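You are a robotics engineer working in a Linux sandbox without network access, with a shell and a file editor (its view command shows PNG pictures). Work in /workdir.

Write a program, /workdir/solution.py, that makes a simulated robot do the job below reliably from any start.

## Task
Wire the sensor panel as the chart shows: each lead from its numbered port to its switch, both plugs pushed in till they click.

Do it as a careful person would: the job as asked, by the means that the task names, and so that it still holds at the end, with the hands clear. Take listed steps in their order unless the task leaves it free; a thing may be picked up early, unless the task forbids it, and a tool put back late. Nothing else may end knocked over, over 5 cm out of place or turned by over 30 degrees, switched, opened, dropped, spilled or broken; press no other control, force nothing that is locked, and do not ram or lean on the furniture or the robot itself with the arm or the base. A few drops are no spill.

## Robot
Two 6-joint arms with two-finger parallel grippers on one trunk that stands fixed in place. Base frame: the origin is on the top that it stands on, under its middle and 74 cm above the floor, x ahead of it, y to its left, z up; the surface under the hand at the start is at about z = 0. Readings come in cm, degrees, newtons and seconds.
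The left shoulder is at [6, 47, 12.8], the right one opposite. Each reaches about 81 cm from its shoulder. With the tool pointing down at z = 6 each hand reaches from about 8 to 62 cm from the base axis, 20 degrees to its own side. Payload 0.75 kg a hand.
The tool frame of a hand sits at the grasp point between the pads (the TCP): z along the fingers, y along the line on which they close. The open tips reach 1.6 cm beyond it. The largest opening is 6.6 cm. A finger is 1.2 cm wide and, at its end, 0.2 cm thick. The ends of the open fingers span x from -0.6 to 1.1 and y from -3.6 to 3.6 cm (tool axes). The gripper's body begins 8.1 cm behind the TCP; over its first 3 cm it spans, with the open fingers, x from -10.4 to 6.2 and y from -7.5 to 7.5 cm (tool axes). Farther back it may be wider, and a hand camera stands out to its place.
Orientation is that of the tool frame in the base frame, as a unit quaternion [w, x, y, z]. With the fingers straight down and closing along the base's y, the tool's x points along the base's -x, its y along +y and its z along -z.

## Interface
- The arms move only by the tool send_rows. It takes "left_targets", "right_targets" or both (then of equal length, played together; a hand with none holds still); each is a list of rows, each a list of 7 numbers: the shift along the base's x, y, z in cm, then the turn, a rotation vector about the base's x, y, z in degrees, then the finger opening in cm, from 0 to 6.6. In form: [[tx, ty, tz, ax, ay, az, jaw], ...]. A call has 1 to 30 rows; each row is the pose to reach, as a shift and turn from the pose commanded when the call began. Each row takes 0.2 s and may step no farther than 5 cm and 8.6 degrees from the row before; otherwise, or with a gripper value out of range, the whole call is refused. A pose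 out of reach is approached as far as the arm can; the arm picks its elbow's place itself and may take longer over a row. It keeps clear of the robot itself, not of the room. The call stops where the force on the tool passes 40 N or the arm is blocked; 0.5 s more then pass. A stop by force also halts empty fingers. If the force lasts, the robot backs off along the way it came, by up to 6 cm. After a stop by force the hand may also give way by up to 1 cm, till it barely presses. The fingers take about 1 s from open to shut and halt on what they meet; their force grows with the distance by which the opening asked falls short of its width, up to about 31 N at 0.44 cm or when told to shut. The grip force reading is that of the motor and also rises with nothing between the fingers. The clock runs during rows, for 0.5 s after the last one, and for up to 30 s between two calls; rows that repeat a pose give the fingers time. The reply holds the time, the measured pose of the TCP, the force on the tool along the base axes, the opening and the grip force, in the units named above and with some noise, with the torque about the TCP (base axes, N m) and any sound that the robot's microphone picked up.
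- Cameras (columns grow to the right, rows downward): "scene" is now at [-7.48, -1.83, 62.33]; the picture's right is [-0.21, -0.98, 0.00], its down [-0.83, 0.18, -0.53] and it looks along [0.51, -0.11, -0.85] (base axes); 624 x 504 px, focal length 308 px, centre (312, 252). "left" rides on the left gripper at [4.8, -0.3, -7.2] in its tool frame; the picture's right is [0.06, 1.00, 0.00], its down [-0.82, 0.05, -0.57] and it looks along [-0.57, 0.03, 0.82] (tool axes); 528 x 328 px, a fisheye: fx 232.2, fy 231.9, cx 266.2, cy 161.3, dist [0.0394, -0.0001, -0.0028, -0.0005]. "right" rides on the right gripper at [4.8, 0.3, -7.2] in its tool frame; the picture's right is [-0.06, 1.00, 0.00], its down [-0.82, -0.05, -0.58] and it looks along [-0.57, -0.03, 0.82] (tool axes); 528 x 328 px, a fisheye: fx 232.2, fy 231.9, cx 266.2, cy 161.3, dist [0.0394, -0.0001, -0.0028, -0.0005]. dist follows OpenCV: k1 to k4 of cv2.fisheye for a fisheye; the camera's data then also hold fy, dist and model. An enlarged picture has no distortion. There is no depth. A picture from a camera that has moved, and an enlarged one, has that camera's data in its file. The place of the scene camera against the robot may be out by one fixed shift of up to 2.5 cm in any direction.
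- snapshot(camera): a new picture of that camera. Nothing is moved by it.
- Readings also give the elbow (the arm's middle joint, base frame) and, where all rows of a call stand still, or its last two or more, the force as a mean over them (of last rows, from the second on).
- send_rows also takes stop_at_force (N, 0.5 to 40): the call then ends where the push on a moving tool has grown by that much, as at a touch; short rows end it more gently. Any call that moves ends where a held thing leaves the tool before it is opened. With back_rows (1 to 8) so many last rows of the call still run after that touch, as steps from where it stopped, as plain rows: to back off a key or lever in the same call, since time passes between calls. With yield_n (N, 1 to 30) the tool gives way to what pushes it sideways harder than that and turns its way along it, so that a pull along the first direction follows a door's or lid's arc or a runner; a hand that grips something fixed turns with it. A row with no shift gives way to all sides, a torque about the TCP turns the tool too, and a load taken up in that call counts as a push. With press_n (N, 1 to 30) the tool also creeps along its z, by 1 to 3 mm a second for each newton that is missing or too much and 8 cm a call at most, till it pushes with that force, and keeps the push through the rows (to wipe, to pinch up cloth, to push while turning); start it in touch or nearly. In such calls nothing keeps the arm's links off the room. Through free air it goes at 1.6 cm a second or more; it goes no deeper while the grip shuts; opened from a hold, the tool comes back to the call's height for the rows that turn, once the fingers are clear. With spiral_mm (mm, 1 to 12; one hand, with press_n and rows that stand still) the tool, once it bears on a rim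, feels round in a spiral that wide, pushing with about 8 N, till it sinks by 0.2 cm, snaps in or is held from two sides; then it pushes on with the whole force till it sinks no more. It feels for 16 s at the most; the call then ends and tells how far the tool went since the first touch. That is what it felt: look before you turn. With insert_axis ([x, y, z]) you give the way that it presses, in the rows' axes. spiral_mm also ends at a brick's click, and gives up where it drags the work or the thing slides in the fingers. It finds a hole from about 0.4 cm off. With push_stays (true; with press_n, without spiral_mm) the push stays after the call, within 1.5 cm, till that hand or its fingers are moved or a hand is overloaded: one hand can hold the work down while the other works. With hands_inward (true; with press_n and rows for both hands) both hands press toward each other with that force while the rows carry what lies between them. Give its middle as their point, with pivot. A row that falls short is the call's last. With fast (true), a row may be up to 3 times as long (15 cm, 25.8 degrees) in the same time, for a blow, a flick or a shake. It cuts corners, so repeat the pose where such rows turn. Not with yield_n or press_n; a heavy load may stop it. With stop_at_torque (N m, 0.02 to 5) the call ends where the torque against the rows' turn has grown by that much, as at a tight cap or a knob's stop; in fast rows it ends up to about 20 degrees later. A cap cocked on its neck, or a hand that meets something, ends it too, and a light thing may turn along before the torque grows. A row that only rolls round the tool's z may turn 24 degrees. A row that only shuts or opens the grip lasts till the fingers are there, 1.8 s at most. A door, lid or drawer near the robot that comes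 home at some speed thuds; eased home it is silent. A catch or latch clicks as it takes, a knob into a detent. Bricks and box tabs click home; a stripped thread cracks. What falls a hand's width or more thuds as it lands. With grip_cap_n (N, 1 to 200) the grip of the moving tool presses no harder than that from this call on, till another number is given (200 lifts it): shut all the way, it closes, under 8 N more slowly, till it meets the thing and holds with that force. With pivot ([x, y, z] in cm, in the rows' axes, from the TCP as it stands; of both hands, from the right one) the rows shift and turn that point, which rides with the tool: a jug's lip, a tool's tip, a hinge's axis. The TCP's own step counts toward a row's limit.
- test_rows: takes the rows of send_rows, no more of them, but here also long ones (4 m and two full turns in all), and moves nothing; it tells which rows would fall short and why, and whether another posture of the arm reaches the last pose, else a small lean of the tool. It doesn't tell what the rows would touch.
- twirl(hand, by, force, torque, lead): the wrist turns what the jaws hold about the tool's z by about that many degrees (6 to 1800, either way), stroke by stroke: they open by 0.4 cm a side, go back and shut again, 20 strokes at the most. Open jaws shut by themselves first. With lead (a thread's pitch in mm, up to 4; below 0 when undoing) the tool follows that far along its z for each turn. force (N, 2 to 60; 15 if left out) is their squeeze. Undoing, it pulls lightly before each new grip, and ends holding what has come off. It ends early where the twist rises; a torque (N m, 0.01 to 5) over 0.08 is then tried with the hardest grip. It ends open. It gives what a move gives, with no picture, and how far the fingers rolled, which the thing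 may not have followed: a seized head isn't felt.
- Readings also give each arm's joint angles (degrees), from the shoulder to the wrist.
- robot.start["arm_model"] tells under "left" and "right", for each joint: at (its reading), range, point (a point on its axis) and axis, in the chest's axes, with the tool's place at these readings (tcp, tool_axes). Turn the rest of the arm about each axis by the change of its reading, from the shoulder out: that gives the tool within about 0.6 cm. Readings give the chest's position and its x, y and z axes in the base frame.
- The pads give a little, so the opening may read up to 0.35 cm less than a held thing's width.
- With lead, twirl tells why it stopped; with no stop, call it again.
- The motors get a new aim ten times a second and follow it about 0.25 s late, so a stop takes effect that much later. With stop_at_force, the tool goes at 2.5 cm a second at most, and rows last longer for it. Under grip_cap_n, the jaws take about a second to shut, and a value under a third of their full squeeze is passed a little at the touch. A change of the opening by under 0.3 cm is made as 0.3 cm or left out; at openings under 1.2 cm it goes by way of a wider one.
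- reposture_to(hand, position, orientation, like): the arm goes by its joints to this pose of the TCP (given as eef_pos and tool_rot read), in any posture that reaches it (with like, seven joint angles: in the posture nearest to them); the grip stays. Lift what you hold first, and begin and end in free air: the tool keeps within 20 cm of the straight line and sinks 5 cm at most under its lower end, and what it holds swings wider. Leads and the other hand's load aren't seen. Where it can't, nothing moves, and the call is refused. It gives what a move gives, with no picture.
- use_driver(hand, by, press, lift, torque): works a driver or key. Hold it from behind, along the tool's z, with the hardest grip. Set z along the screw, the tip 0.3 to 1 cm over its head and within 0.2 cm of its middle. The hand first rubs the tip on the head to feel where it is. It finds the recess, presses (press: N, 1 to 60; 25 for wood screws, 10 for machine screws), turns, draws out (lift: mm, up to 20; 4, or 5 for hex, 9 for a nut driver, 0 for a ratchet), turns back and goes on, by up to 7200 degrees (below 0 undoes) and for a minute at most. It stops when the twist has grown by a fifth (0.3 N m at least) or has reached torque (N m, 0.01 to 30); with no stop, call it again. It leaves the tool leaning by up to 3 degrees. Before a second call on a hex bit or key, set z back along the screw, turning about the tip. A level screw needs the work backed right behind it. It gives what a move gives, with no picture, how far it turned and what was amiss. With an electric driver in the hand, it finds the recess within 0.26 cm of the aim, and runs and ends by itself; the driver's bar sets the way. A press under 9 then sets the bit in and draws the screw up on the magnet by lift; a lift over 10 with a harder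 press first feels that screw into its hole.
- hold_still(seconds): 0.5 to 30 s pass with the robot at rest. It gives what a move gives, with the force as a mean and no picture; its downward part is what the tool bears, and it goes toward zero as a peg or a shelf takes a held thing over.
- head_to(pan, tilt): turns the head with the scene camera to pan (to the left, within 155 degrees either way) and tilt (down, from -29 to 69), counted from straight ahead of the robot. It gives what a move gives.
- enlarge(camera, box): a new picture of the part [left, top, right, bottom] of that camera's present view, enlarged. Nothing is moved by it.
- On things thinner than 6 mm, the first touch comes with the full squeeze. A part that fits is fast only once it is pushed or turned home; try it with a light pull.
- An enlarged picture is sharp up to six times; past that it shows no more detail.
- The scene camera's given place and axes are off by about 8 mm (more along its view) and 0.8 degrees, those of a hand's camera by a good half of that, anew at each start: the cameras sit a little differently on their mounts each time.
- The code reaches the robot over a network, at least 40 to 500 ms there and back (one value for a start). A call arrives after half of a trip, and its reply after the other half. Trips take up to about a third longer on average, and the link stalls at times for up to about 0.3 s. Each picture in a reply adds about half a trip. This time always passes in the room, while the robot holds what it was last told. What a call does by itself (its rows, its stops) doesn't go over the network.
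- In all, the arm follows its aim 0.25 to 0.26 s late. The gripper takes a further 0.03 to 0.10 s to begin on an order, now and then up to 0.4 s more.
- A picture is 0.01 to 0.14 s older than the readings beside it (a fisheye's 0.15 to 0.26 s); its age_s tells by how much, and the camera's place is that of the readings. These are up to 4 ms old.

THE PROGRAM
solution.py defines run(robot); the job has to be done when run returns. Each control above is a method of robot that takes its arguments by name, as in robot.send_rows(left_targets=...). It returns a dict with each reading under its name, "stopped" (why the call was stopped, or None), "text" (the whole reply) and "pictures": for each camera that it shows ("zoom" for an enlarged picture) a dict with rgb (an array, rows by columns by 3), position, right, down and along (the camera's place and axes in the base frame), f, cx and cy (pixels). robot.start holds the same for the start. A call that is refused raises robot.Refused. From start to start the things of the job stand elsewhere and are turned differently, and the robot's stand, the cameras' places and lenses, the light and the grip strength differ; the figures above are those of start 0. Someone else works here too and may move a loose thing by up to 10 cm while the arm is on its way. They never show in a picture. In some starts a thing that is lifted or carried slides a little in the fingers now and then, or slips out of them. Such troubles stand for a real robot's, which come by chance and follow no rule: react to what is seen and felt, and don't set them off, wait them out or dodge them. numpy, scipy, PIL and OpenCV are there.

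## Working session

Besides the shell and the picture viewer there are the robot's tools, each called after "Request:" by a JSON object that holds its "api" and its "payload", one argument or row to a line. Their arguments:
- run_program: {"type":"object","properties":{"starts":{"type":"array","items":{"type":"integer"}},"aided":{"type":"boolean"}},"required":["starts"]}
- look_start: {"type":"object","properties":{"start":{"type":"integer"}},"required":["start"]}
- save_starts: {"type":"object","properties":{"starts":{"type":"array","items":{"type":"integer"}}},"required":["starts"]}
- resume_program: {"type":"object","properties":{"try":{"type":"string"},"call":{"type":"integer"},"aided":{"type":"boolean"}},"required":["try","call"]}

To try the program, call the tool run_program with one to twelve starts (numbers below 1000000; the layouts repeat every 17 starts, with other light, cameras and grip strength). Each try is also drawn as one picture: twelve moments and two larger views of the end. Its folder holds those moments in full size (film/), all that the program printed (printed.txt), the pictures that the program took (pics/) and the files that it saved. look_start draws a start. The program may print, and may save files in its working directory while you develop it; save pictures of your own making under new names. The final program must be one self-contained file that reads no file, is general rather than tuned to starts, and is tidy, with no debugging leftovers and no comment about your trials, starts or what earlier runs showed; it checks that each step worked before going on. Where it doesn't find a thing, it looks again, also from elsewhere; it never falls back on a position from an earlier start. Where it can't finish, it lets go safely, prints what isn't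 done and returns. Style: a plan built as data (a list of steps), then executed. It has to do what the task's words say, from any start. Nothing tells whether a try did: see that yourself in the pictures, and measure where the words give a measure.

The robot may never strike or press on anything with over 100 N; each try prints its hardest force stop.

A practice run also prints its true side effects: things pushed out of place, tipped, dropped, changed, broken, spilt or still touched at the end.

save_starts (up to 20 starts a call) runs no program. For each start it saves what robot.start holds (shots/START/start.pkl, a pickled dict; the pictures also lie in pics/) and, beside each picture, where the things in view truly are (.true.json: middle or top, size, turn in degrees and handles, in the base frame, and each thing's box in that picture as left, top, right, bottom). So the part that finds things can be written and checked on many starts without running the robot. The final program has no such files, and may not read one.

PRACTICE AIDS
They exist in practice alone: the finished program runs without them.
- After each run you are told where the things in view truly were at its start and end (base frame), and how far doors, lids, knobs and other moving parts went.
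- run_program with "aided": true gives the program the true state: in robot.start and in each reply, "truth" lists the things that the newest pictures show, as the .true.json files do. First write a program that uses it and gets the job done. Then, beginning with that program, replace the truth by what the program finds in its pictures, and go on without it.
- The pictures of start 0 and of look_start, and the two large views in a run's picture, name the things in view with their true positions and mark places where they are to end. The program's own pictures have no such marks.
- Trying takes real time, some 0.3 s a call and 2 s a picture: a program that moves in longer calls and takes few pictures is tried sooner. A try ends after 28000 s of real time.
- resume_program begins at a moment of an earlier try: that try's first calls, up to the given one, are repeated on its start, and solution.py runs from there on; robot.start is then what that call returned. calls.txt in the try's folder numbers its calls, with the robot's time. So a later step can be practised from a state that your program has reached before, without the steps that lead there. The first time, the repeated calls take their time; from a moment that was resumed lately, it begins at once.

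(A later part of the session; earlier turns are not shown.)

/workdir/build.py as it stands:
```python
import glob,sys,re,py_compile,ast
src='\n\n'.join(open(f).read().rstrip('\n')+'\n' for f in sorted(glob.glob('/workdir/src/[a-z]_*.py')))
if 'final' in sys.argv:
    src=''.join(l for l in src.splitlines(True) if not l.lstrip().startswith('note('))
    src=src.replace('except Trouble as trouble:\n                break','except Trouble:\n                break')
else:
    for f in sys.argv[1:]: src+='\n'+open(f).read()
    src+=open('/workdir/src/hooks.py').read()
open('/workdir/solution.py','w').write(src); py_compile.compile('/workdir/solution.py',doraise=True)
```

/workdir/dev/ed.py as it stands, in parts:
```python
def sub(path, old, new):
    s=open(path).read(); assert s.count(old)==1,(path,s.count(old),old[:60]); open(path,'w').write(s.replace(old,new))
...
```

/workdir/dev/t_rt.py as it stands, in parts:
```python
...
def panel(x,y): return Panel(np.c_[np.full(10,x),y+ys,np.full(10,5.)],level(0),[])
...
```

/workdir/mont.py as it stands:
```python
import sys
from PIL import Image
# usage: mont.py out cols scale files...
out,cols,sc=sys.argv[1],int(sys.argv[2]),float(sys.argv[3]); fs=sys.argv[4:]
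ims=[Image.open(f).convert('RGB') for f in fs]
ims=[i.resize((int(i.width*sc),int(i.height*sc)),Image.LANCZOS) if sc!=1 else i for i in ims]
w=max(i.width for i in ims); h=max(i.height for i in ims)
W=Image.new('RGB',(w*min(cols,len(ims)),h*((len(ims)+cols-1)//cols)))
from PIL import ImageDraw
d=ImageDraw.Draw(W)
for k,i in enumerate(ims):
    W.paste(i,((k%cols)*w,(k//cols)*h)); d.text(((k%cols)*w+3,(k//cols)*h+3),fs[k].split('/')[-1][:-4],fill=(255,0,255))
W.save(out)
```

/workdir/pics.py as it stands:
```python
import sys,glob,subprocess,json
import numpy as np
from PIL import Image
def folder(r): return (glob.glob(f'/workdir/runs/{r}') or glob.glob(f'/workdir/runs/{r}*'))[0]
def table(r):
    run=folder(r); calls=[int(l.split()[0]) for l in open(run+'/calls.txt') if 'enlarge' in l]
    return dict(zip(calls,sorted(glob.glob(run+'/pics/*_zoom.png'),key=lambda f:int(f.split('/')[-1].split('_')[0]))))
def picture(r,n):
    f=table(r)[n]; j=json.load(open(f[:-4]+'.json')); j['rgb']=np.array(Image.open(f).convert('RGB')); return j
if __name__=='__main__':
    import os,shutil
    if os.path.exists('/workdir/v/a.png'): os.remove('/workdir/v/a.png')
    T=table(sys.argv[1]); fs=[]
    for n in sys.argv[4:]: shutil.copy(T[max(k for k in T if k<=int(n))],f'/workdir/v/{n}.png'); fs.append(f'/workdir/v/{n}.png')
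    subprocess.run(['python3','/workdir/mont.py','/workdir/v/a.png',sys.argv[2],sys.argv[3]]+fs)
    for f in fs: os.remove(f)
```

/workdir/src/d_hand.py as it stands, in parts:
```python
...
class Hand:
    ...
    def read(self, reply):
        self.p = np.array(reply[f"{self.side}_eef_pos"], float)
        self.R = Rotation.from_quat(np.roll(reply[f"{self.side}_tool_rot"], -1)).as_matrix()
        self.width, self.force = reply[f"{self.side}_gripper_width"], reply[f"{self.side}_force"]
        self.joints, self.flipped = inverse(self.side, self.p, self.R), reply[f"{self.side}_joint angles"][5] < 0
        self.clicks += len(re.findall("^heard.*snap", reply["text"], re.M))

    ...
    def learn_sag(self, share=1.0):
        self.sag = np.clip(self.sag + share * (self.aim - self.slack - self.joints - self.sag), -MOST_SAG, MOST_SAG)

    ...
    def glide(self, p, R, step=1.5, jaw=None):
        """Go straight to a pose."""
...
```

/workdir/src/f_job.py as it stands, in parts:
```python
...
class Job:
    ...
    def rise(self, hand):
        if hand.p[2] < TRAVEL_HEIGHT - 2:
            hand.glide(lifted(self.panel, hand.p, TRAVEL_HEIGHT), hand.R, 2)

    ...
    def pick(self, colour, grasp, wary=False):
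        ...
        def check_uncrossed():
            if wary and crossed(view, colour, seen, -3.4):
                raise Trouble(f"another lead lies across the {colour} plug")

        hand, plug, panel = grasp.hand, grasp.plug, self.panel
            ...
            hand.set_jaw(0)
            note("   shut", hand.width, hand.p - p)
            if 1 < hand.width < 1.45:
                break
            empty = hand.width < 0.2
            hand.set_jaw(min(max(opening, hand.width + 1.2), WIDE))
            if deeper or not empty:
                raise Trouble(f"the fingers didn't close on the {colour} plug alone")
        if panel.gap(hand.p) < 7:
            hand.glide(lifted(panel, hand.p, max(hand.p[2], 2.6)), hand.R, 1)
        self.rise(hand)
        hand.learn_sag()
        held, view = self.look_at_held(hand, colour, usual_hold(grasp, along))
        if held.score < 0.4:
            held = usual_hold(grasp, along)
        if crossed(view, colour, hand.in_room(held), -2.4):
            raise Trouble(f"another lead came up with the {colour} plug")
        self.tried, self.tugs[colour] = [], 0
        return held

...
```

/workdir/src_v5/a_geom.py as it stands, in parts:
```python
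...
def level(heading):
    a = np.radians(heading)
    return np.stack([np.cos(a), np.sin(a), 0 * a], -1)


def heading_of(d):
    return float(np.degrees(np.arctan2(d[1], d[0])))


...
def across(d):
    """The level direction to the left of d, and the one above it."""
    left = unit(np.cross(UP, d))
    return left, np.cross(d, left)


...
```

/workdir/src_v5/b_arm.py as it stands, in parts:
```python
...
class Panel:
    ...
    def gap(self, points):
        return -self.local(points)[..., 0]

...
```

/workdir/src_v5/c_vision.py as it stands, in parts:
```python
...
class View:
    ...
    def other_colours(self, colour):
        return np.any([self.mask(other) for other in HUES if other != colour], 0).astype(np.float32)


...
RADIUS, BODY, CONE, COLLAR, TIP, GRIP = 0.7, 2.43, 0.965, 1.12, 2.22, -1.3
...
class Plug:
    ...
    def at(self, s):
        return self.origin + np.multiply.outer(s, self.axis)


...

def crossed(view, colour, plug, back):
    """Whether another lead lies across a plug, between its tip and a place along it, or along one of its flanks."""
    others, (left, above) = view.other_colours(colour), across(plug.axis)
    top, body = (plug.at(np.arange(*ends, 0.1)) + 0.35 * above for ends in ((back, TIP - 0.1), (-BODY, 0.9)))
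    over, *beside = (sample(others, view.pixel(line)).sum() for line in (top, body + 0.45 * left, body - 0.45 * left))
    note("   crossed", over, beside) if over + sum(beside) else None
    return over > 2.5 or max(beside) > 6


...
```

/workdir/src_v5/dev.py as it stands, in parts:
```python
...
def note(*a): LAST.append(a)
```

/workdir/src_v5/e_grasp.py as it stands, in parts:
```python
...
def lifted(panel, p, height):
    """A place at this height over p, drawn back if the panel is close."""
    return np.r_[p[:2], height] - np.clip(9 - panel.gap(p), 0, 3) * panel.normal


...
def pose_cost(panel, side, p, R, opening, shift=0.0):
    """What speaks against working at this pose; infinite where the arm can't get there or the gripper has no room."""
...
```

View /workdir/v/a.png

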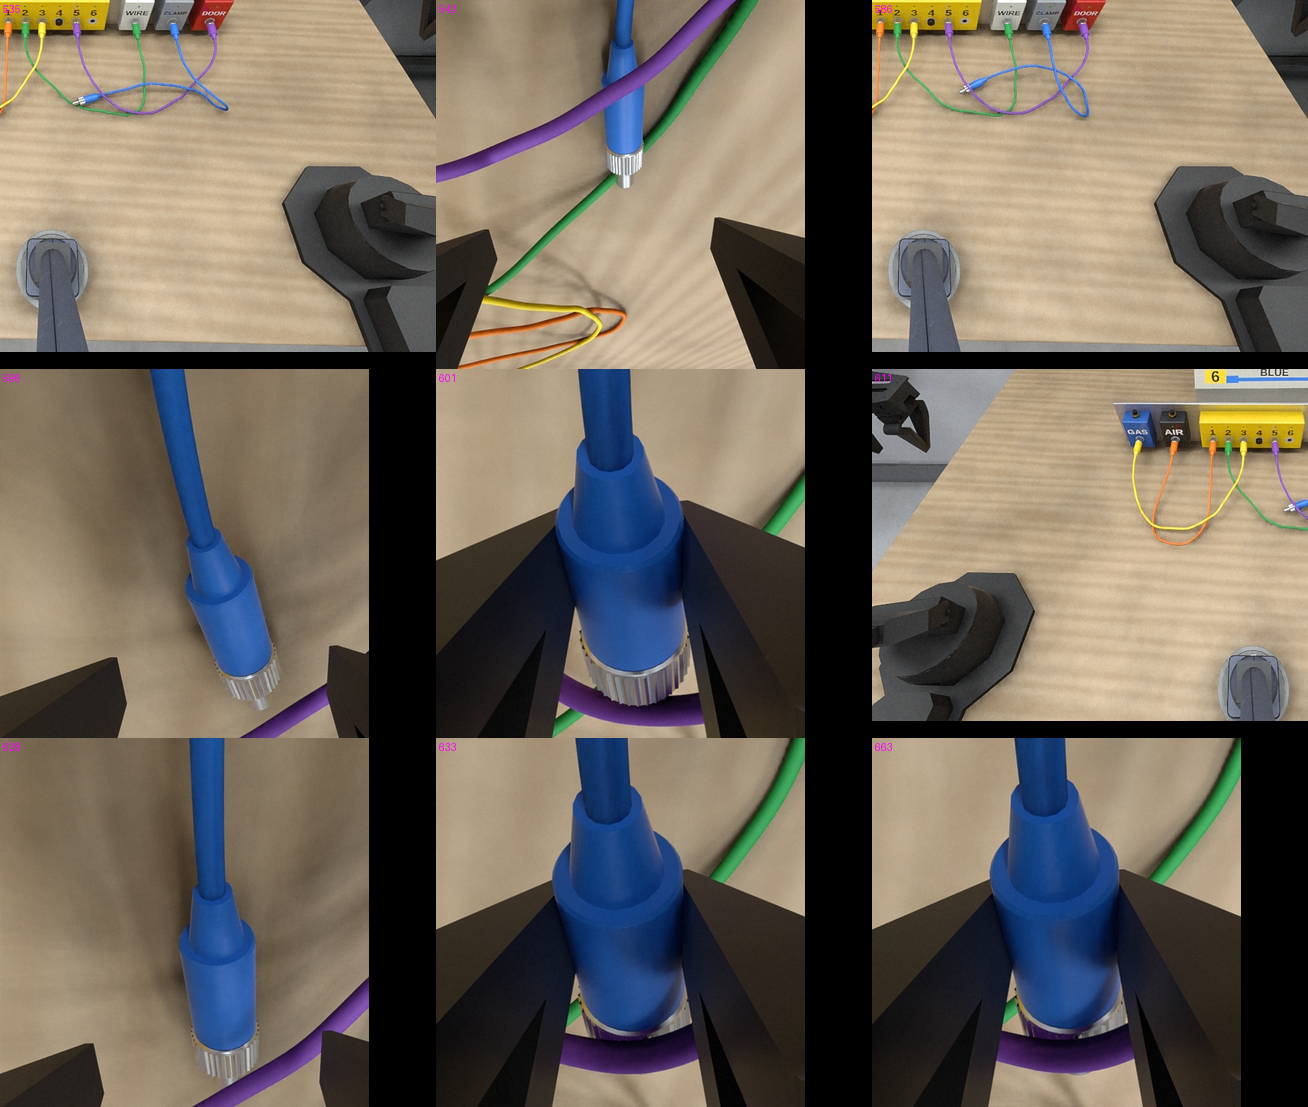

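```bash
cd /workdir; grep -nE "==|!!|pick|tug|lay|crossed|survey|insert" runs/043_start70/log.txt | cut -c1-200 | awk -F'[][]' '$2>=255 && $2<=330 || $2>=520'; python3 pics.py 043_start70 3 0.7 525 531 543 584 588 600 612 666 671
```

```text
209:[257] == plug_in purple 5 0
211:[262] survey {'o': [(15, -17, -120, 0.99), (30, 28, 86, 0.97)], 'y': [(18, 23, 71, 0.98)], 'p': [(19, -19, 59, 0.99)]}
212:[263] pick purple right -10 22 0 4.3 gap 19.6
217:[270] !! the purple plug isn't where it was
218:[272] == plug_in purple 5 1
220:[276] survey {'o': [(15, -17, -120, 0.99), (30, 28, 86, 0.97)], 'y': [(18, 23, 71, 0.98)], 'p': [(19, -19, 59, 0.99)]}
221:[281] tug purple [ 15.   -24.25   0.7 ] -130 right -10 28 8 gap 23.7 to [  9.07 -24.75   2.74]
232:[296] !! the fingers missed the purple cord
233:[300] == plug_in purple 5 2
235:[304] survey {'o': [(15, -17, -119, 0.99), (30, 28, 86, 0.97)], 'y': [(18, 23, 71, 0.98)], 'p': [(19, -19, 42, 0.99)]}
236:[305] pick purple right 0 22 0 10.7 gap 19.5
244:[315] !! the fingers didn't close on the purple plug alone
245:[317] == plug_in purple 5 3
246:[323] survey {'o': [(15, -17, -119, 0.99), (30, 28, 84, 0.97)], 'y': [(18, 23, 70, 0.98)], 'p': [(19, -19, 39, 0.98)]}
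247:[327] tug purple [ 11.83 -29.89   0.7 ] -98 right 10 28 -8 gap 26.9 to [ 29.14 -38.78   2.74]
401:[520] == plug_in yellow 4 0
403:[527] survey {'y': [(22, -5, -23, 0.87)]}
404:[528] pick yellow right 0 28 0 3.2 gap 16.6
406:[531]    crossed 5.84 [np.float32(0.0), np.float32(0.0)]
407:[531] !! another lead lies across the yellow plug
408:[533] == plug_in yellow 4 1
410:[539] survey {'y': [(22, -5, -23, 0.87)]}
411:[540] pick yellow left 0 28 0 3.2 gap 16.6
413:[543]    crossed 5.36 [np.float32(0.0), np.float32(0.0)]
414:[543] !! another lead lies across the yellow plug
415:[545] == plug_in yellow 4 2
417:[551] survey {'y': [(22, -5, -23, 0.87)]}
418:[557] tug yellow [15.93 -1.38  0.7 ] 139 right 0 28 0 gap 22.9 to [11.12  4.9   2.64]
430:[575] == plug_in yellow 4 3
431:[584] survey {'y': [(17, 1, -31, 0.84)]}
432:[585] pick yellow left 0 28 0 5.5 gap 22.3
434:[588]    crossed 7.0 [np.float32(7.0), np.float32(7.21875)]
435:[588] !! another lead lies across the yellow plug
436:[590] == plug_in yellow 4 4
437:[596] survey {'y': [(17, 1, -32, 0.85)]}
438:[597] pick yellow right 0 28 0 11.4 gap 22.3
440:[600]    crossed 6.0 [np.float32(7.0), np.float32(6.0976562)]
441:[600] !! another lead lies across the yellow plug
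442:[602] == plug_in yellow 4 5
443:[608] survey {'y': [(17, 1, -33, 0.84)]}
444:[609] pick yellow left 0 28 0 11.4 gap 22.3
446:[612]    crossed 7.0 [np.float32(7.1875), np.float32(7.1875)]
447:[612] !! another lead lies across the yellow plug
448:[614] == plug_in yellow 4 6
449:[622] survey {'y': [(16, 1, -31, 0.86)]}
450:[632] tug yellow [12.31  4.04  0.7 ] 137 right 0 28 0 gap 26.5 to [ 9.12 -9.11  2.64]
463:[651] == plug_in yellow 4 7
464:[659] survey {'y': [(15, -4, 14, 0.99)]}
465:[660] pick yellow right 0 28 0 0.5 gap 24.0
474:[671]    crossed 6.0 [np.float32(2.4404297), np.float32(0.0)]
475:[671] !! another lead came up with the yellow plug
476:[678] == survey 0
478:[686] survey {'y': [(15, -5, 15, 0.98)]}
479:[686] == plug_in yellow 4 0
481:[692] survey {'y': [(15, -5, 15, 0.98)]}
482:[693] pick yellow left 0 28 0 0.3 gap 24.1
491:[704] insert yellow 4 left -8
511:[725] == survey 0
513:[732] survey {}
```

View /workdir/v/a.png

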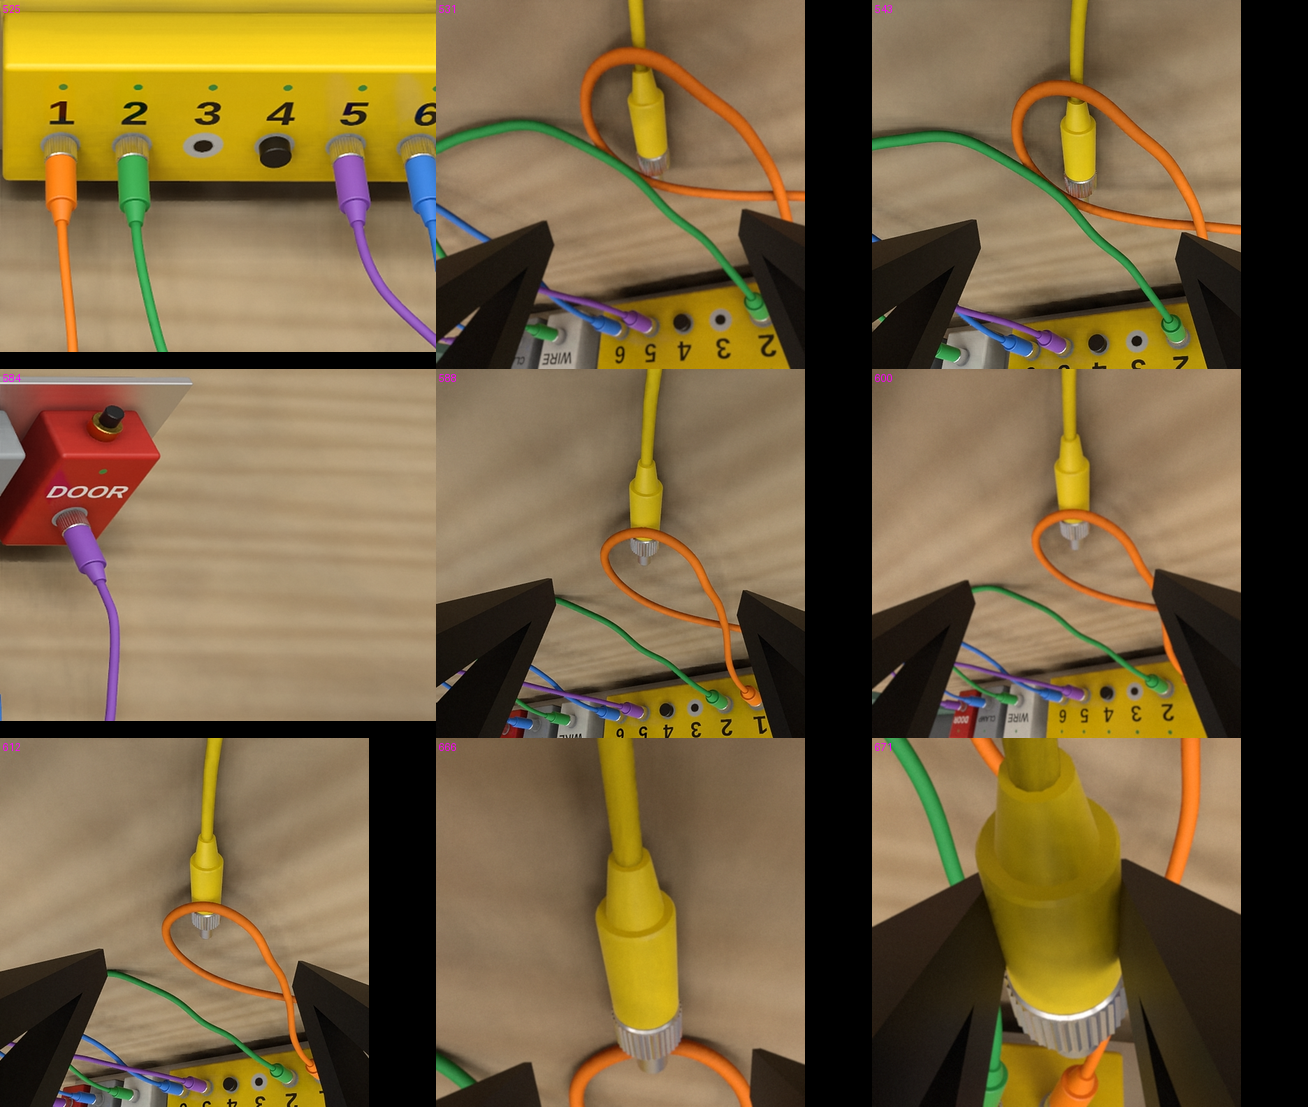

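```bash
cd /workdir; for r in "043_start72 45 60" "043_start75 45 60" "043_start75 85 101" "043_start65 118 135" "043_start65 140 163" "043_start70 280 296"; do set -- $r; echo "--- $r"; awk -F'[][]' -v a=$2 -v b=$3 '$2>=a && $2<=b' runs/$1/log.txt | grep -E "tug|touch|shut|cord|!!|\*\*" | cut -c1-220; done
```

```text
--- 043_start72 45 60
[45] tug orange [39.85 12.22  0.7 ] 82 left -20 35 -15 gap 4.4 to [16.55 20.77  2.78]
[50]    cord [-0.21  0.03  0.  ] [-0.07  0.01  0.  ]
[53]    touch 0.2 0.27 1.6
[54]    touch 0.4 0.41 1.9
[55]    touch 0.6 0.47 2.2
[56]    touch 0.8 0.5 5.5
[57]    touch 1.0 0.7 8.7
[59]    touch 1.13 0.65 12.6
[60]    shut 0.0 [0.01 0.01 0.35]
[60] !! the fingers missed the orange cord
--- 043_start75 45 60
[46] tug purple [ 36.6 -30.6   0.7] -91 right 32 35 22 gap 2.7 to [ 24.37 -22.83   2.81]
[51]    cord [-0.52  0.    0.  ] [-0.56  0.01  0.  ]
[54]    touch 0.2 0.26 2.6
[55]    touch 0.4 0.21 1.8
[56]    touch 0.6 0.34 1.8
[57]    touch 0.8 0.51 11.7
[59]    touch 1.06 0.51 16.8
[60]    shut 0.0 [-0.38  0.01 -0.12]
[60] !! the fingers missed the purple cord
--- 043_start75 85 101
[86] tug purple [36.6  2.6  0.7] 87 left -32 35 -15 gap 2.3 to [18.52  6.83  2.78]
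[91]    cord [ 0.78 -0.04  0.  ] [ 0.63 -0.03  0.  ]
[94]    touch 0.2 0.39 1.3
[95]    touch 0.4 0.46 2.5
[96]    touch 0.6 0.42 3.2
[97]    touch 0.8 0.62 3.9
[98]    touch 1.0 0.8 9.0
[100]    touch 1.18 0.94 8.8
[101]    shut 0.0 [ 0.07 -0.23  0.5 ]
[101] !! the fingers missed the purple cord
--- 043_start65 118 135
[124] tug purple [ 26.6 -16.6   0.7] -91 left 20 35 8 gap 7.0 to [ 20.75 -10.71   2.72]
[129]    cord [ 0.12 -0.    0.  ] [ 0.27 -0.    0.  ]
[132]    touch 0.2 0.84 1.0
[134]    touch 0.27 0.96 3.1
[135]    shut 0.0 [ 0.39 -0.27  1.51]
[135] !! the fingers missed the purple cord
--- 043_start65 140 163
[149] tug purple [ 26.2 -15.8   0.7] 83 right -10 22 -8 gap 7.4 to [20.83 -9.05  2.73]
[154]    cord [ 0.62 -0.07  0.  ] [ 0.71 -0.08  0.  ]
[157]    touch 0.2 0.0 0.8
[158]    touch 0.4 -0.04 8.2
[159]    touch 0.6 0.15 18.6
[161]    touch 0.66 0.17 18.2
[162]    ** ['stopped in row 1 (right hand): the force on the tool passed its limit at 40 N (the readings are from after the stop); the commanded pose is now the measured one']
[162] !! stopped in row 1 (right hand): the force on the tool passed its limit at 40 N (the readings are from after the stop); the commanded pose is now the measured one
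--- 043_start70 280 296
[281] tug purple [ 15.   -24.25   0.7 ] -130 right -10 28 8 gap 23.7 to [  9.07 -24.75   2.74]
[287]    cord [ 1.41 -1.2   0.  ] [ 1.41 -1.19  0.  ]
[290]    touch 0.2 0.16 2.1
[291]    touch 0.4 0.1 2.5
[292]    touch 0.6 0.16 3.7
[293]    touch 0.8 0.25 6.7
[295]    touch 0.85 0.23 6.8
[296]    shut 0.0 [-0.17  0.05  0.1 ]
[296] !! the fingers missed the purple cord
```

```bash
cd /workdir; cat > dev/tugstat.py <<'EOF'
import glob,re,sys
for d in sorted(sum((glob.glob(f'runs/{p}*') for p in sys.argv[1:]),[])):
    L=open(d+'/log.txt').read().split('\n'); cur=None
    for l in L:
        if '] tug ' in l: cur=[l.split('] tug ')[1].split(' to ')[0], l.split(']')[0][1:]]; t=[]
        elif '] pick ' in l: cur=None
        elif cur and ' touch ' in l: t.append('/'.join(l.split(' touch ')[1].split()))
        elif cur and (' shut ' in l or '!!' in l):
            print(d[5:], cur[1], re.sub(r'\[.*\] -?\d+ ','',cur[0]), '|', ' '.join(t[-3:]), '|', l.split(']',1)[1].strip()[:50]); cur=None
EOF
python3 dev/tugstat.py 042 043 | cut -c1-170
```

```text
042_start51 333 blue right 0 28 0 gap 21.3 | 0.6/0.04/3.3 0.8/0.19/6.4 0.8/0.19/6.9 | shut 0.31 [-0.07  0.23  0.15]
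042_start52 42 orange left 32 28 15 gap 3.3 | 0.4/0.34/6.6 0.6/0.52/9.7 0.7/0.6/11.2 | shut 0.34 [-0.1  -0.07  0.16]
042_start52 438 blue right 0 28 0 gap 11.8 | 0.8/0.23/3.0 1.0/0.43/10.3 1.0/0.43/10.6 | shut 0.38 [-0.86  0.05  0.21]
042_start53 267 blue right -10 28 0 gap 23.6 | 1.2/0.14/6.8 1.4/0.34/14.0 1.4/0.33/14.0 | shut 0.33 [ 0.53 -0.79 -0.3 ]
042_start54 369 blue left 0 28 0 gap 21.1 | 0.4/0.29/7.1 0.6/0.49/12.0 0.6/0.49/12.1 | shut 0.37 [-0.38 -0.01  0.64]
042_start55 44 orange left -20 35 -15 gap 4.5 | 0.6/0.42/2.5 0.8/0.58/7.3 0.9/0.68/9.3 | shut 0.0 [ 0.12 -0.21  0.46]
042_start55 314 purple right 10 22 0 gap 21.0 | 0.6/0.05/3.5 0.8/0.22/14.2 0.8/0.22/15.1 | shut 0.29 [ 0.35 -0.17  0.22]
042_start56 203 purple right 0 28 0 gap 11.9 | 0.6/-0.08/8.1 0.8/0.12/13.7 0.8/0.12/14.0 | shut 0.34 [ 0.29 -0.56  0.12]
042_start56 262 purple right 0 28 0 gap 22.8 | 0.6/0.18/1.6 0.8/0.33/8.1 0.8/0.33/8.3 | shut 0.3 [ 0.22 -0.42  0.3 ]
042_start56 309 purple right 0 28 0 gap 34.5 | 0.8/0.04/2.1 1.0/0.17/9.5 1.0/0.17/8.6 | shut 0.36 [-0.57 -0.24 -0.04]
042_start56 601 yellow left 0 28 8 gap 5.5 | 0.8/-0.0/5.2 1.0/0.2/7.0 1.03/0.21/8.9 | shut 0.29 [-0.25 -0.11 -0.16]
042_start56 692 yellow right 0 28 0 gap 18.8 | 1.2/0.33/5.5 1.4/0.53/7.8 1.4/0.53/8.2 | shut 0.32 [-0.24 -0.04 -0.09]
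042_start57 470 yellow left 0 28 0 gap 24.7 | 0.6/0.04/5.6 0.8/0.24/15.6 0.8/0.23/16.4 | shut 0.32 [-0.07 -0.18  0.24]
042_start58 46 purple right 32 35 22 gap 2.8 | 0.6/0.34/4.3 0.8/0.53/13.8 1.14/0.84/23.3 | !! stopped in row 1 (right hand): the force on the
042_start58 80 purple left -20 35 -22 gap 2.3 | 0.8/0.54/4.2 1.0/0.72/8.6 1.17/0.89/10.6 | shut 0.32 [-0.24  0.    0.22]
042_start59 48 purple left -10 28 -15 gap 5.5 | 0.6/0.38/7.4 0.8/0.58/9.2 0.94/0.71/13.3 | shut 0.0 [-0.12 -0.35  0.48]
042_start59 288 blue left 0 28 0 gap 11.1 | 0.4/0.11/6.8 0.6/0.31/10.8 0.6/0.31/10.4 | shut 0.33 [-0.55 -0.02  0.47]
042_start59 480 orange left 0 28 8 gap 4.3 | 0.8/0.13/6.9 1.0/0.33/15.3 1.0/0.33/13.4 | shut 0.35 [-0.29 -0.41  0.02]
042_start61 186 purple right 0 28 0 gap 26.2 | 0.4/-0.02/2.9 0.6/0.14/12.1 0.6/0.14/10.8 | shut 0.38 [-0.55 -0.44  0.29]
042_start61 332 orange left 0 28 0 gap 24.2 | 0.6/0.17/6.7 0.8/0.37/10.1 0.8/0.37/11.6 | shut 0.36 [0.09 0.06 0.38]
042_start61 575 yellow left 0 28 0 gap 33.3 | 1.0/0.09/4.4 1.2/0.29/11.1 1.2/0.29/9.3 | shut 0.32 [ 0.32 -0.02 -0.11]
042_start61 630 yellow right 0 28 0 gap 30.5 | 0.6/0.51/8.5 0.8/0.71/10.1 0.8/0.71/12.3 | shut 0.3 [-0.13  0.27  0.69]
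042_start62 287 orange left 0 28 0 gap 33.7 | 0.6/0.19/5.2 0.8/0.38/8.9 0.8/0.38/10.0 | shut 0.33 [-0.22  0.32  0.35]
042_start62 421 blue right 0 28 0 gap 22.5 | 0.6/0.0/7.3 0.8/0.2/11.9 0.8/0.2/13.3 | shut 0.36 [-0.35  0.35  0.21]
043_start63 331 blue right 0 28 0 gap 19.9 | 0.4/0.08/2.3 0.6/0.08/4.3 0.8/0.28/7.8 | shut 0.29 [-0.25  0.47  0.28]
043_start63 381 blue right 0 28 0 gap 36.6 | 0.4/0.16/2.8 0.6/0.18/6.1 0.8/0.37/12.1 | shut 0.36 [-0.41 -0.06  0.35]
043_start63 426 blue right 0 35 0 gap 34.7 | 0.2/0.14/2.7 0.4/0.07/4.2 0.6/0.26/7.7 | shut 0.29 [-0.04 -0.03  0.46]
043_start64 286 purple right -10 28 0 gap 23.0 | 0.2/0.39/12.4 | shut 0.34 [-0.32  0.69  0.97]
043_start64 370 blue right 0 28 0 gap 19.7 | 0.2/0.22/9.8 | shut 0.39 [-0.43 -0.36  0.82]
043_start64 466 blue right 0 28 0 gap 24.2 | 0.2/0.42/8.6 0.4/0.61/13.4 | shut 0.34 [-0.21  0.67  0.99]
043_start64 520 blue right 0 28 0 gap 20.9 | 0.2/0.15/3.0 0.4/0.17/4.6 0.6/0.37/8.8 | shut 0.34 [-0.58 -0.15  0.51]
043_start65 124 purple left 20 35 8 gap 7.0 | 0.2/0.84/1.0 0.27/0.96/3.1 | shut 0.0 [ 0.39 -0.27  1.51]
043_start65 149 purple right -10 22 -8 gap 7.4 | 0.4/-0.04/8.2 0.6/0.15/18.6 0.66/0.17/18.2 | !! stopped in row 1 (right hand): the force on the
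043_start66 40 green right 32 35 22 gap 2.2 | 0.2/0.57/6.5 0.4/0.77/8.1 0.67/0.79/9.5 | shut 0.31 [-0.08  0.17  0.64]
043_start66 199 purple right 0 28 0 gap 22.5 | 1.0/0.06/2.5 1.2/0.21/6.1 1.4/0.41/10.4 | shut 0.31 [ 0.4  -0.75 -0.25]
043_start66 374 blue right 0 28 0 gap 15.2 | 1.0/0.03/2.7 1.2/0.08/6.4 1.4/0.27/14.1 | shut 0.29 [ 0.09 -0.12 -0.33]
043_start67 37 orange left 20 35 0 gap 3.6 | 0.2/0.34/12.1 | shut 0.33 [0.33 0.23 0.93]
043_start67 418 yellow left 0 28 0 gap 32.5 | 0.2/0.53/16.1 | shut 0.31 [-0.63  0.26  1.09]
043_start68 92 green right 0 28 0 gap 25.9 | 0.8/0.11/3.7 1.0/0.15/2.3 1.2/0.26/8.4 | shut 0.34 [-0.3  -0.26 -0.18]
043_start68 341 blue left 0 28 0 gap 15.5 | 0.2/0.29/2.6 0.4/0.21/6.1 0.6/0.41/10.5 | shut 0.34 [-0.67 -0.31  0.59]
043_start68 503 yellow left 0 28 0 gap 16.6 | 0.2/0.15/2.3 0.4/0.21/2.2 0.6/0.36/7.7 | shut 0.34 [-0.32 -0.16  0.56]
043_start69 42 orange left 32 28 15 gap 3.1 | 0.2/0.15/2.8 0.4/0.3/7.1 0.5/0.08/4.5 | shut 0.3 [-0.09  0.01  0.28]
043_start70 281 purple right -10 28 8 gap 23.7 | 0.6/0.16/3.7 0.8/0.25/6.7 0.85/0.23/6.8 | shut 0.0 [-0.17  0.05  0.1 ]
043_start70 327 purple right 10 28 -8 gap 26.9 | 0.8/-0.01/4.5 1.0/0.17/13.5 1.05/0.15/14.6 | shut 0.3 [ 0.03  0.06 -0.13]
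043_start70 557 yellow right 0 28 0 gap 22.9 | 0.8/0.25/1.8 1.0/0.2/2.1 1.2/0.3/6.2 | shut 0.3 [ 0.35  0.09 -0.14]
043_start70 632 yellow right 0 28 0 gap 26.5 | 1.0/0.23/2.7 1.2/0.39/6.2 1.4/0.58/9.6 | shut 0.3 [ 0.54  0.15 -0.05]
043_start72 45 orange left -20 35 -15 gap 4.4 | 0.8/0.5/5.5 1.0/0.7/8.7 1.13/0.65/12.6 | shut 0.0 [0.01 0.01 0.35]
043_start72 340 purple right 0 22 0 gap 24.4 | 0.4/0.06/3.2 0.6/0.07/2.5 0.8/0.24/11.6 | shut 0.29 [-0.42  0.34  0.22]
043_start72 566 blue right 0 28 0 gap 12.9 | 0.6/0.13/1.8 0.8/0.16/2.2 1.0/0.26/5.9 | shut 0.26 [0.26 0.15 0.02]
043_start75 46 purple right 32 35 22 gap 2.7 | 0.6/0.34/1.8 0.8/0.51/11.7 1.06/0.51/16.8 | shut 0.0 [-0.38  0.01 -0.12]
043_start75 86 purple left -32 35 -15 gap 2.3 | 0.8/0.62/3.9 1.0/0.8/9.0 1.18/0.94/8.8 | shut 0.0 [ 0.07 -0.23  0.5 ]
043_start75 352 orange right 0 28 0 gap 18.6 | 0.2/0.03/2.8 0.4/0.21/7.9 | shut 0.31 [-0.46  0.03  0.59]
043_start76 47 purple left -20 35 -8 gap 6.0 | 0.4/0.23/6.5 0.6/0.43/11.8 0.67/0.39/12.4 | shut 0.28 [-0.46  0.16  0.4 ]
043_start83 41 green right 32 35 22 gap 2.2 | 0.2/0.54/6.4 0.4/0.74/9.2 0.67/0.77/9.0 | shut 0.32 [-0.21  0.12  0.66]
043_start83 215 purple right 0 22 0 gap 24.7 | 0.6/0.12/3.6 0.8/0.13/6.1 1.0/0.33/12.7 | shut 0.34 [ 0.64 -0.37  0.07]
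043_start83 430 blue right 0 28 0 gap 22.1 | 1.0/0.12/1.9 1.2/0.17/2.0 1.4/0.33/8.4 | shut 0.25 [ 0.18 -0.37 -0.33]
043_start83 575 yellow left 0 28 0 gap 21.0 | 0.8/0.25/1.7 1.0/0.26/2.6 1.2/0.41/8.5 | shut 0.32 [ 0.39  0.21 -0.02]
```

```bash
cd /workdir; awk -F'[][]' '$2>=345 && $2<=410' runs/043_start63/log.txt | grep -vE "place|touch" | cut -c1-330; echo; awk -F'[][]' '$2>=428 && $2<=452' runs/043_start69/log.txt | grep -vE "place" | cut -c1-170
```

```text
[348] == plug_in blue 6 2
[355]   seat 1:-0.19(-0.11) 2:-0.05(0.04) 3:-0.02(-0.00) 5:-0.04(0.00) 7:-0.06(0.02) 8:-0.07(-0.01) 9:-0.07(0.02) set()
[355] survey {'y': [(19, 4, -148, 0.97), (21, 7, 142, 0.96)], 'b': [(5, -4, 102, 1.0)]}
[356] pick blue right 20 35 8 10.7 gap 38.3
[359]    seen [ 5.93 -1.94  1.16] 101 2 1.0 0.79 shift [0.74 0.8  0.  ]
[360]    ** ["right hand would fall short: row 1 (row 1: the arm would meet the robot's body; short by 2.5 cm and 1.0 degrees; no clear posture reaches the last pose from here; it does with the tool turned by [-13.0, 2.0, 8.0] degrees about the base axes)"]
[361]    regrasp 32 35 0
[362]    ** ["right hand out of reach, approached as far as the arm can: row 10 (row 10: the arm would meet the robot's body; short by 0.3 cm and 2.0 degrees)"]
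[362] !! the right arm fell short
[364] == plug_in blue 6 3
[371] survey {'y': [(19, 4, -148, 0.98), (21, 7, 141, 0.93)], 'b': [(5, -4, 103, 1.0)]}
[381] tug blue [  7.1 -10.6   0.7] 113 right 0 28 0 gap 36.6 to [19.06 -1.15  2.64]
[386]    cord [0.75 0.31 0.  ] [0.91 0.38 0.  ]
[386]    hold [ 0.  -1.3  2. ]
[393]    shut 0.36 [-0.41 -0.06  0.35]
[397] == plug_in blue 6 4
[404] survey {'y': [(19, 7, -157, 0.96), (22, 10, 129, 0.92)], 'b': [(10, 6, 112, 1.0)]}
[405] pick blue right 10 28 0 0.6 gap 33.4
[408] !! the blue plug isn't where it was
[410] == plug_in blue 6 5

[428]    seen [16.94 30.8   1.16] 81 0 1.0 0.84 shift [ 0.19 -0.31  0.  ]
[431]    seen [16.93 30.74  1.08] 82 0 0.82
[431]    hold [ 0.  -1.3  2.7]
[433]    down [ 0.06 -0.06  0.05] z 2.06
[434]    shut 1.29 [ 0.06 -0.04  0.03]
[436]    held [-0.86  0.13  1.69] [-0.88  0.    0.47] 0.7 w 1.29
[436] insert yellow 0 left 0
[444]    held [-1.32  0.19  2.47] [-0.88 -0.01  0.47] 0.35 w 1.36
[444]    socket [ 0.7   0.4  -0.12] 0 0.92
[446]    held [-1.29  0.31  2.64] [-0.84  0.04  0.55] 0.32 w 1.36
[446]    ring doubt 0.84
[448]    held [-1.29  0.22  2.37] [-0.88  0.    0.48] 0.28 w 1.36
[448]    ring doubt 0.68
[448] !! the pin or the socket can't be seen well
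```

```bash
cd /workdir; cp -r src src_v6; cat > /tmp/e1.py <<'EOF'
exec(open('dev/ed.py').read())
sub(V,'''def crossed(view, colour, plug, back):
    """Whether another lead lies across a plug, between its tip and a place along it, or along one of its flanks."""
    others, (left, above) = view.other_colours(colour), across(plug.axis)
    top, body = (plug.at(np.arange(*ends, 0.1)) + 0.35 * above for ends in ((back, TIP - 0.1), (-BODY, 0.9)))''',
'''def crossed(view, colour, plug, back, front=TIP - 0.1):
    """Whether another lead lies across a plug's line, between two places along it, or along one of its flanks."""
    others, (left, above) = view.other_colours(colour), across(plug.axis)
    top, body = (plug.at(np.arange(*ends, 0.1)) + 0.35 * above for ends in ((back, front), (-BODY, 0.9)))''')
sub(J,'''            if wary and crossed(view, colour, seen, -3.4):
''','''            if wary and crossed(view, colour, seen, -3.4):
                self.tried += [(other, plug.at(GRIP)) for other in self.hands]
''')
sub(J,'''        if panel.gap(hand.p) < 7:
            hand.glide(lifted(panel, hand.p, max(hand.p[2], 2.6)), hand.R, 1)
        self.rise(hand)
        hand.learn_sag()
''','''        drawn_out = np.r_[hand.p[:2], max(hand.p[2], p[2] + 0.4)] - 3.5 * level(heading_of(seen.axis))
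        if crossed(view, colour, seen, 0, TIP + 2) and pose_cost(panel, hand.side, drawn_out, hand.R, 2.0, shift) < np.inf:
            note("   draw out")
            hand.glide(drawn_out, hand.R, 1)
        if panel.gap(hand.p) < 7:
            hand.glide(lifted(panel, hand.p, max(hand.p[2], 2.6)), hand.R, 1)
        self.rise(hand)
        hand.learn_sag()
''')
EOF
python3 /tmp/e1.py && python3 build.py; grep -n "z " runs/043_start72/log.txt | grep down | head -5; sed -n 585,592p runs/043_start72/calls.txt | cut -c1-150; cat dev/ed.py
```

```text
50:[74]    down [-0.18  0.18  0.4 ] z 2.59
63:[95]    down [-0.02 -0.05  0.03] z 2.18
100:[139]    down [-0.14 -0.1   0.06] z 1.8
132:[176]    down [0.02 0.07 0.14] z 1.93
170:[221]    down [-0.07 -0.13  0.33] z 2.31
585 772.2 s enlarge
586 772.3 s enlarge
587 772.4 s enlarge
588 773.1 s enlarge
589 773.8 s enlarge
590 774.9 s test_rows
591 779.7 s send_rows
592 781.0 s send_rows
def sub(path, old, new):
    s=open(path).read(); assert s.count(old)==1,(path,s.count(old),old[:60]); open(path,'w').write(s.replace(old,new))
def between(path, a, b, new):
    s=open(path).read(); i=s.index(a); j=s.index(b,i) if b else len(s); open(path,'w').write(s[:i]+new+s[j:])
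V,A,H,G,J=('/workdir/src/'+n for n in ('c_vision.py','b_arm.py','d_hand.py','e_grasp.py','f_job.py'))
```

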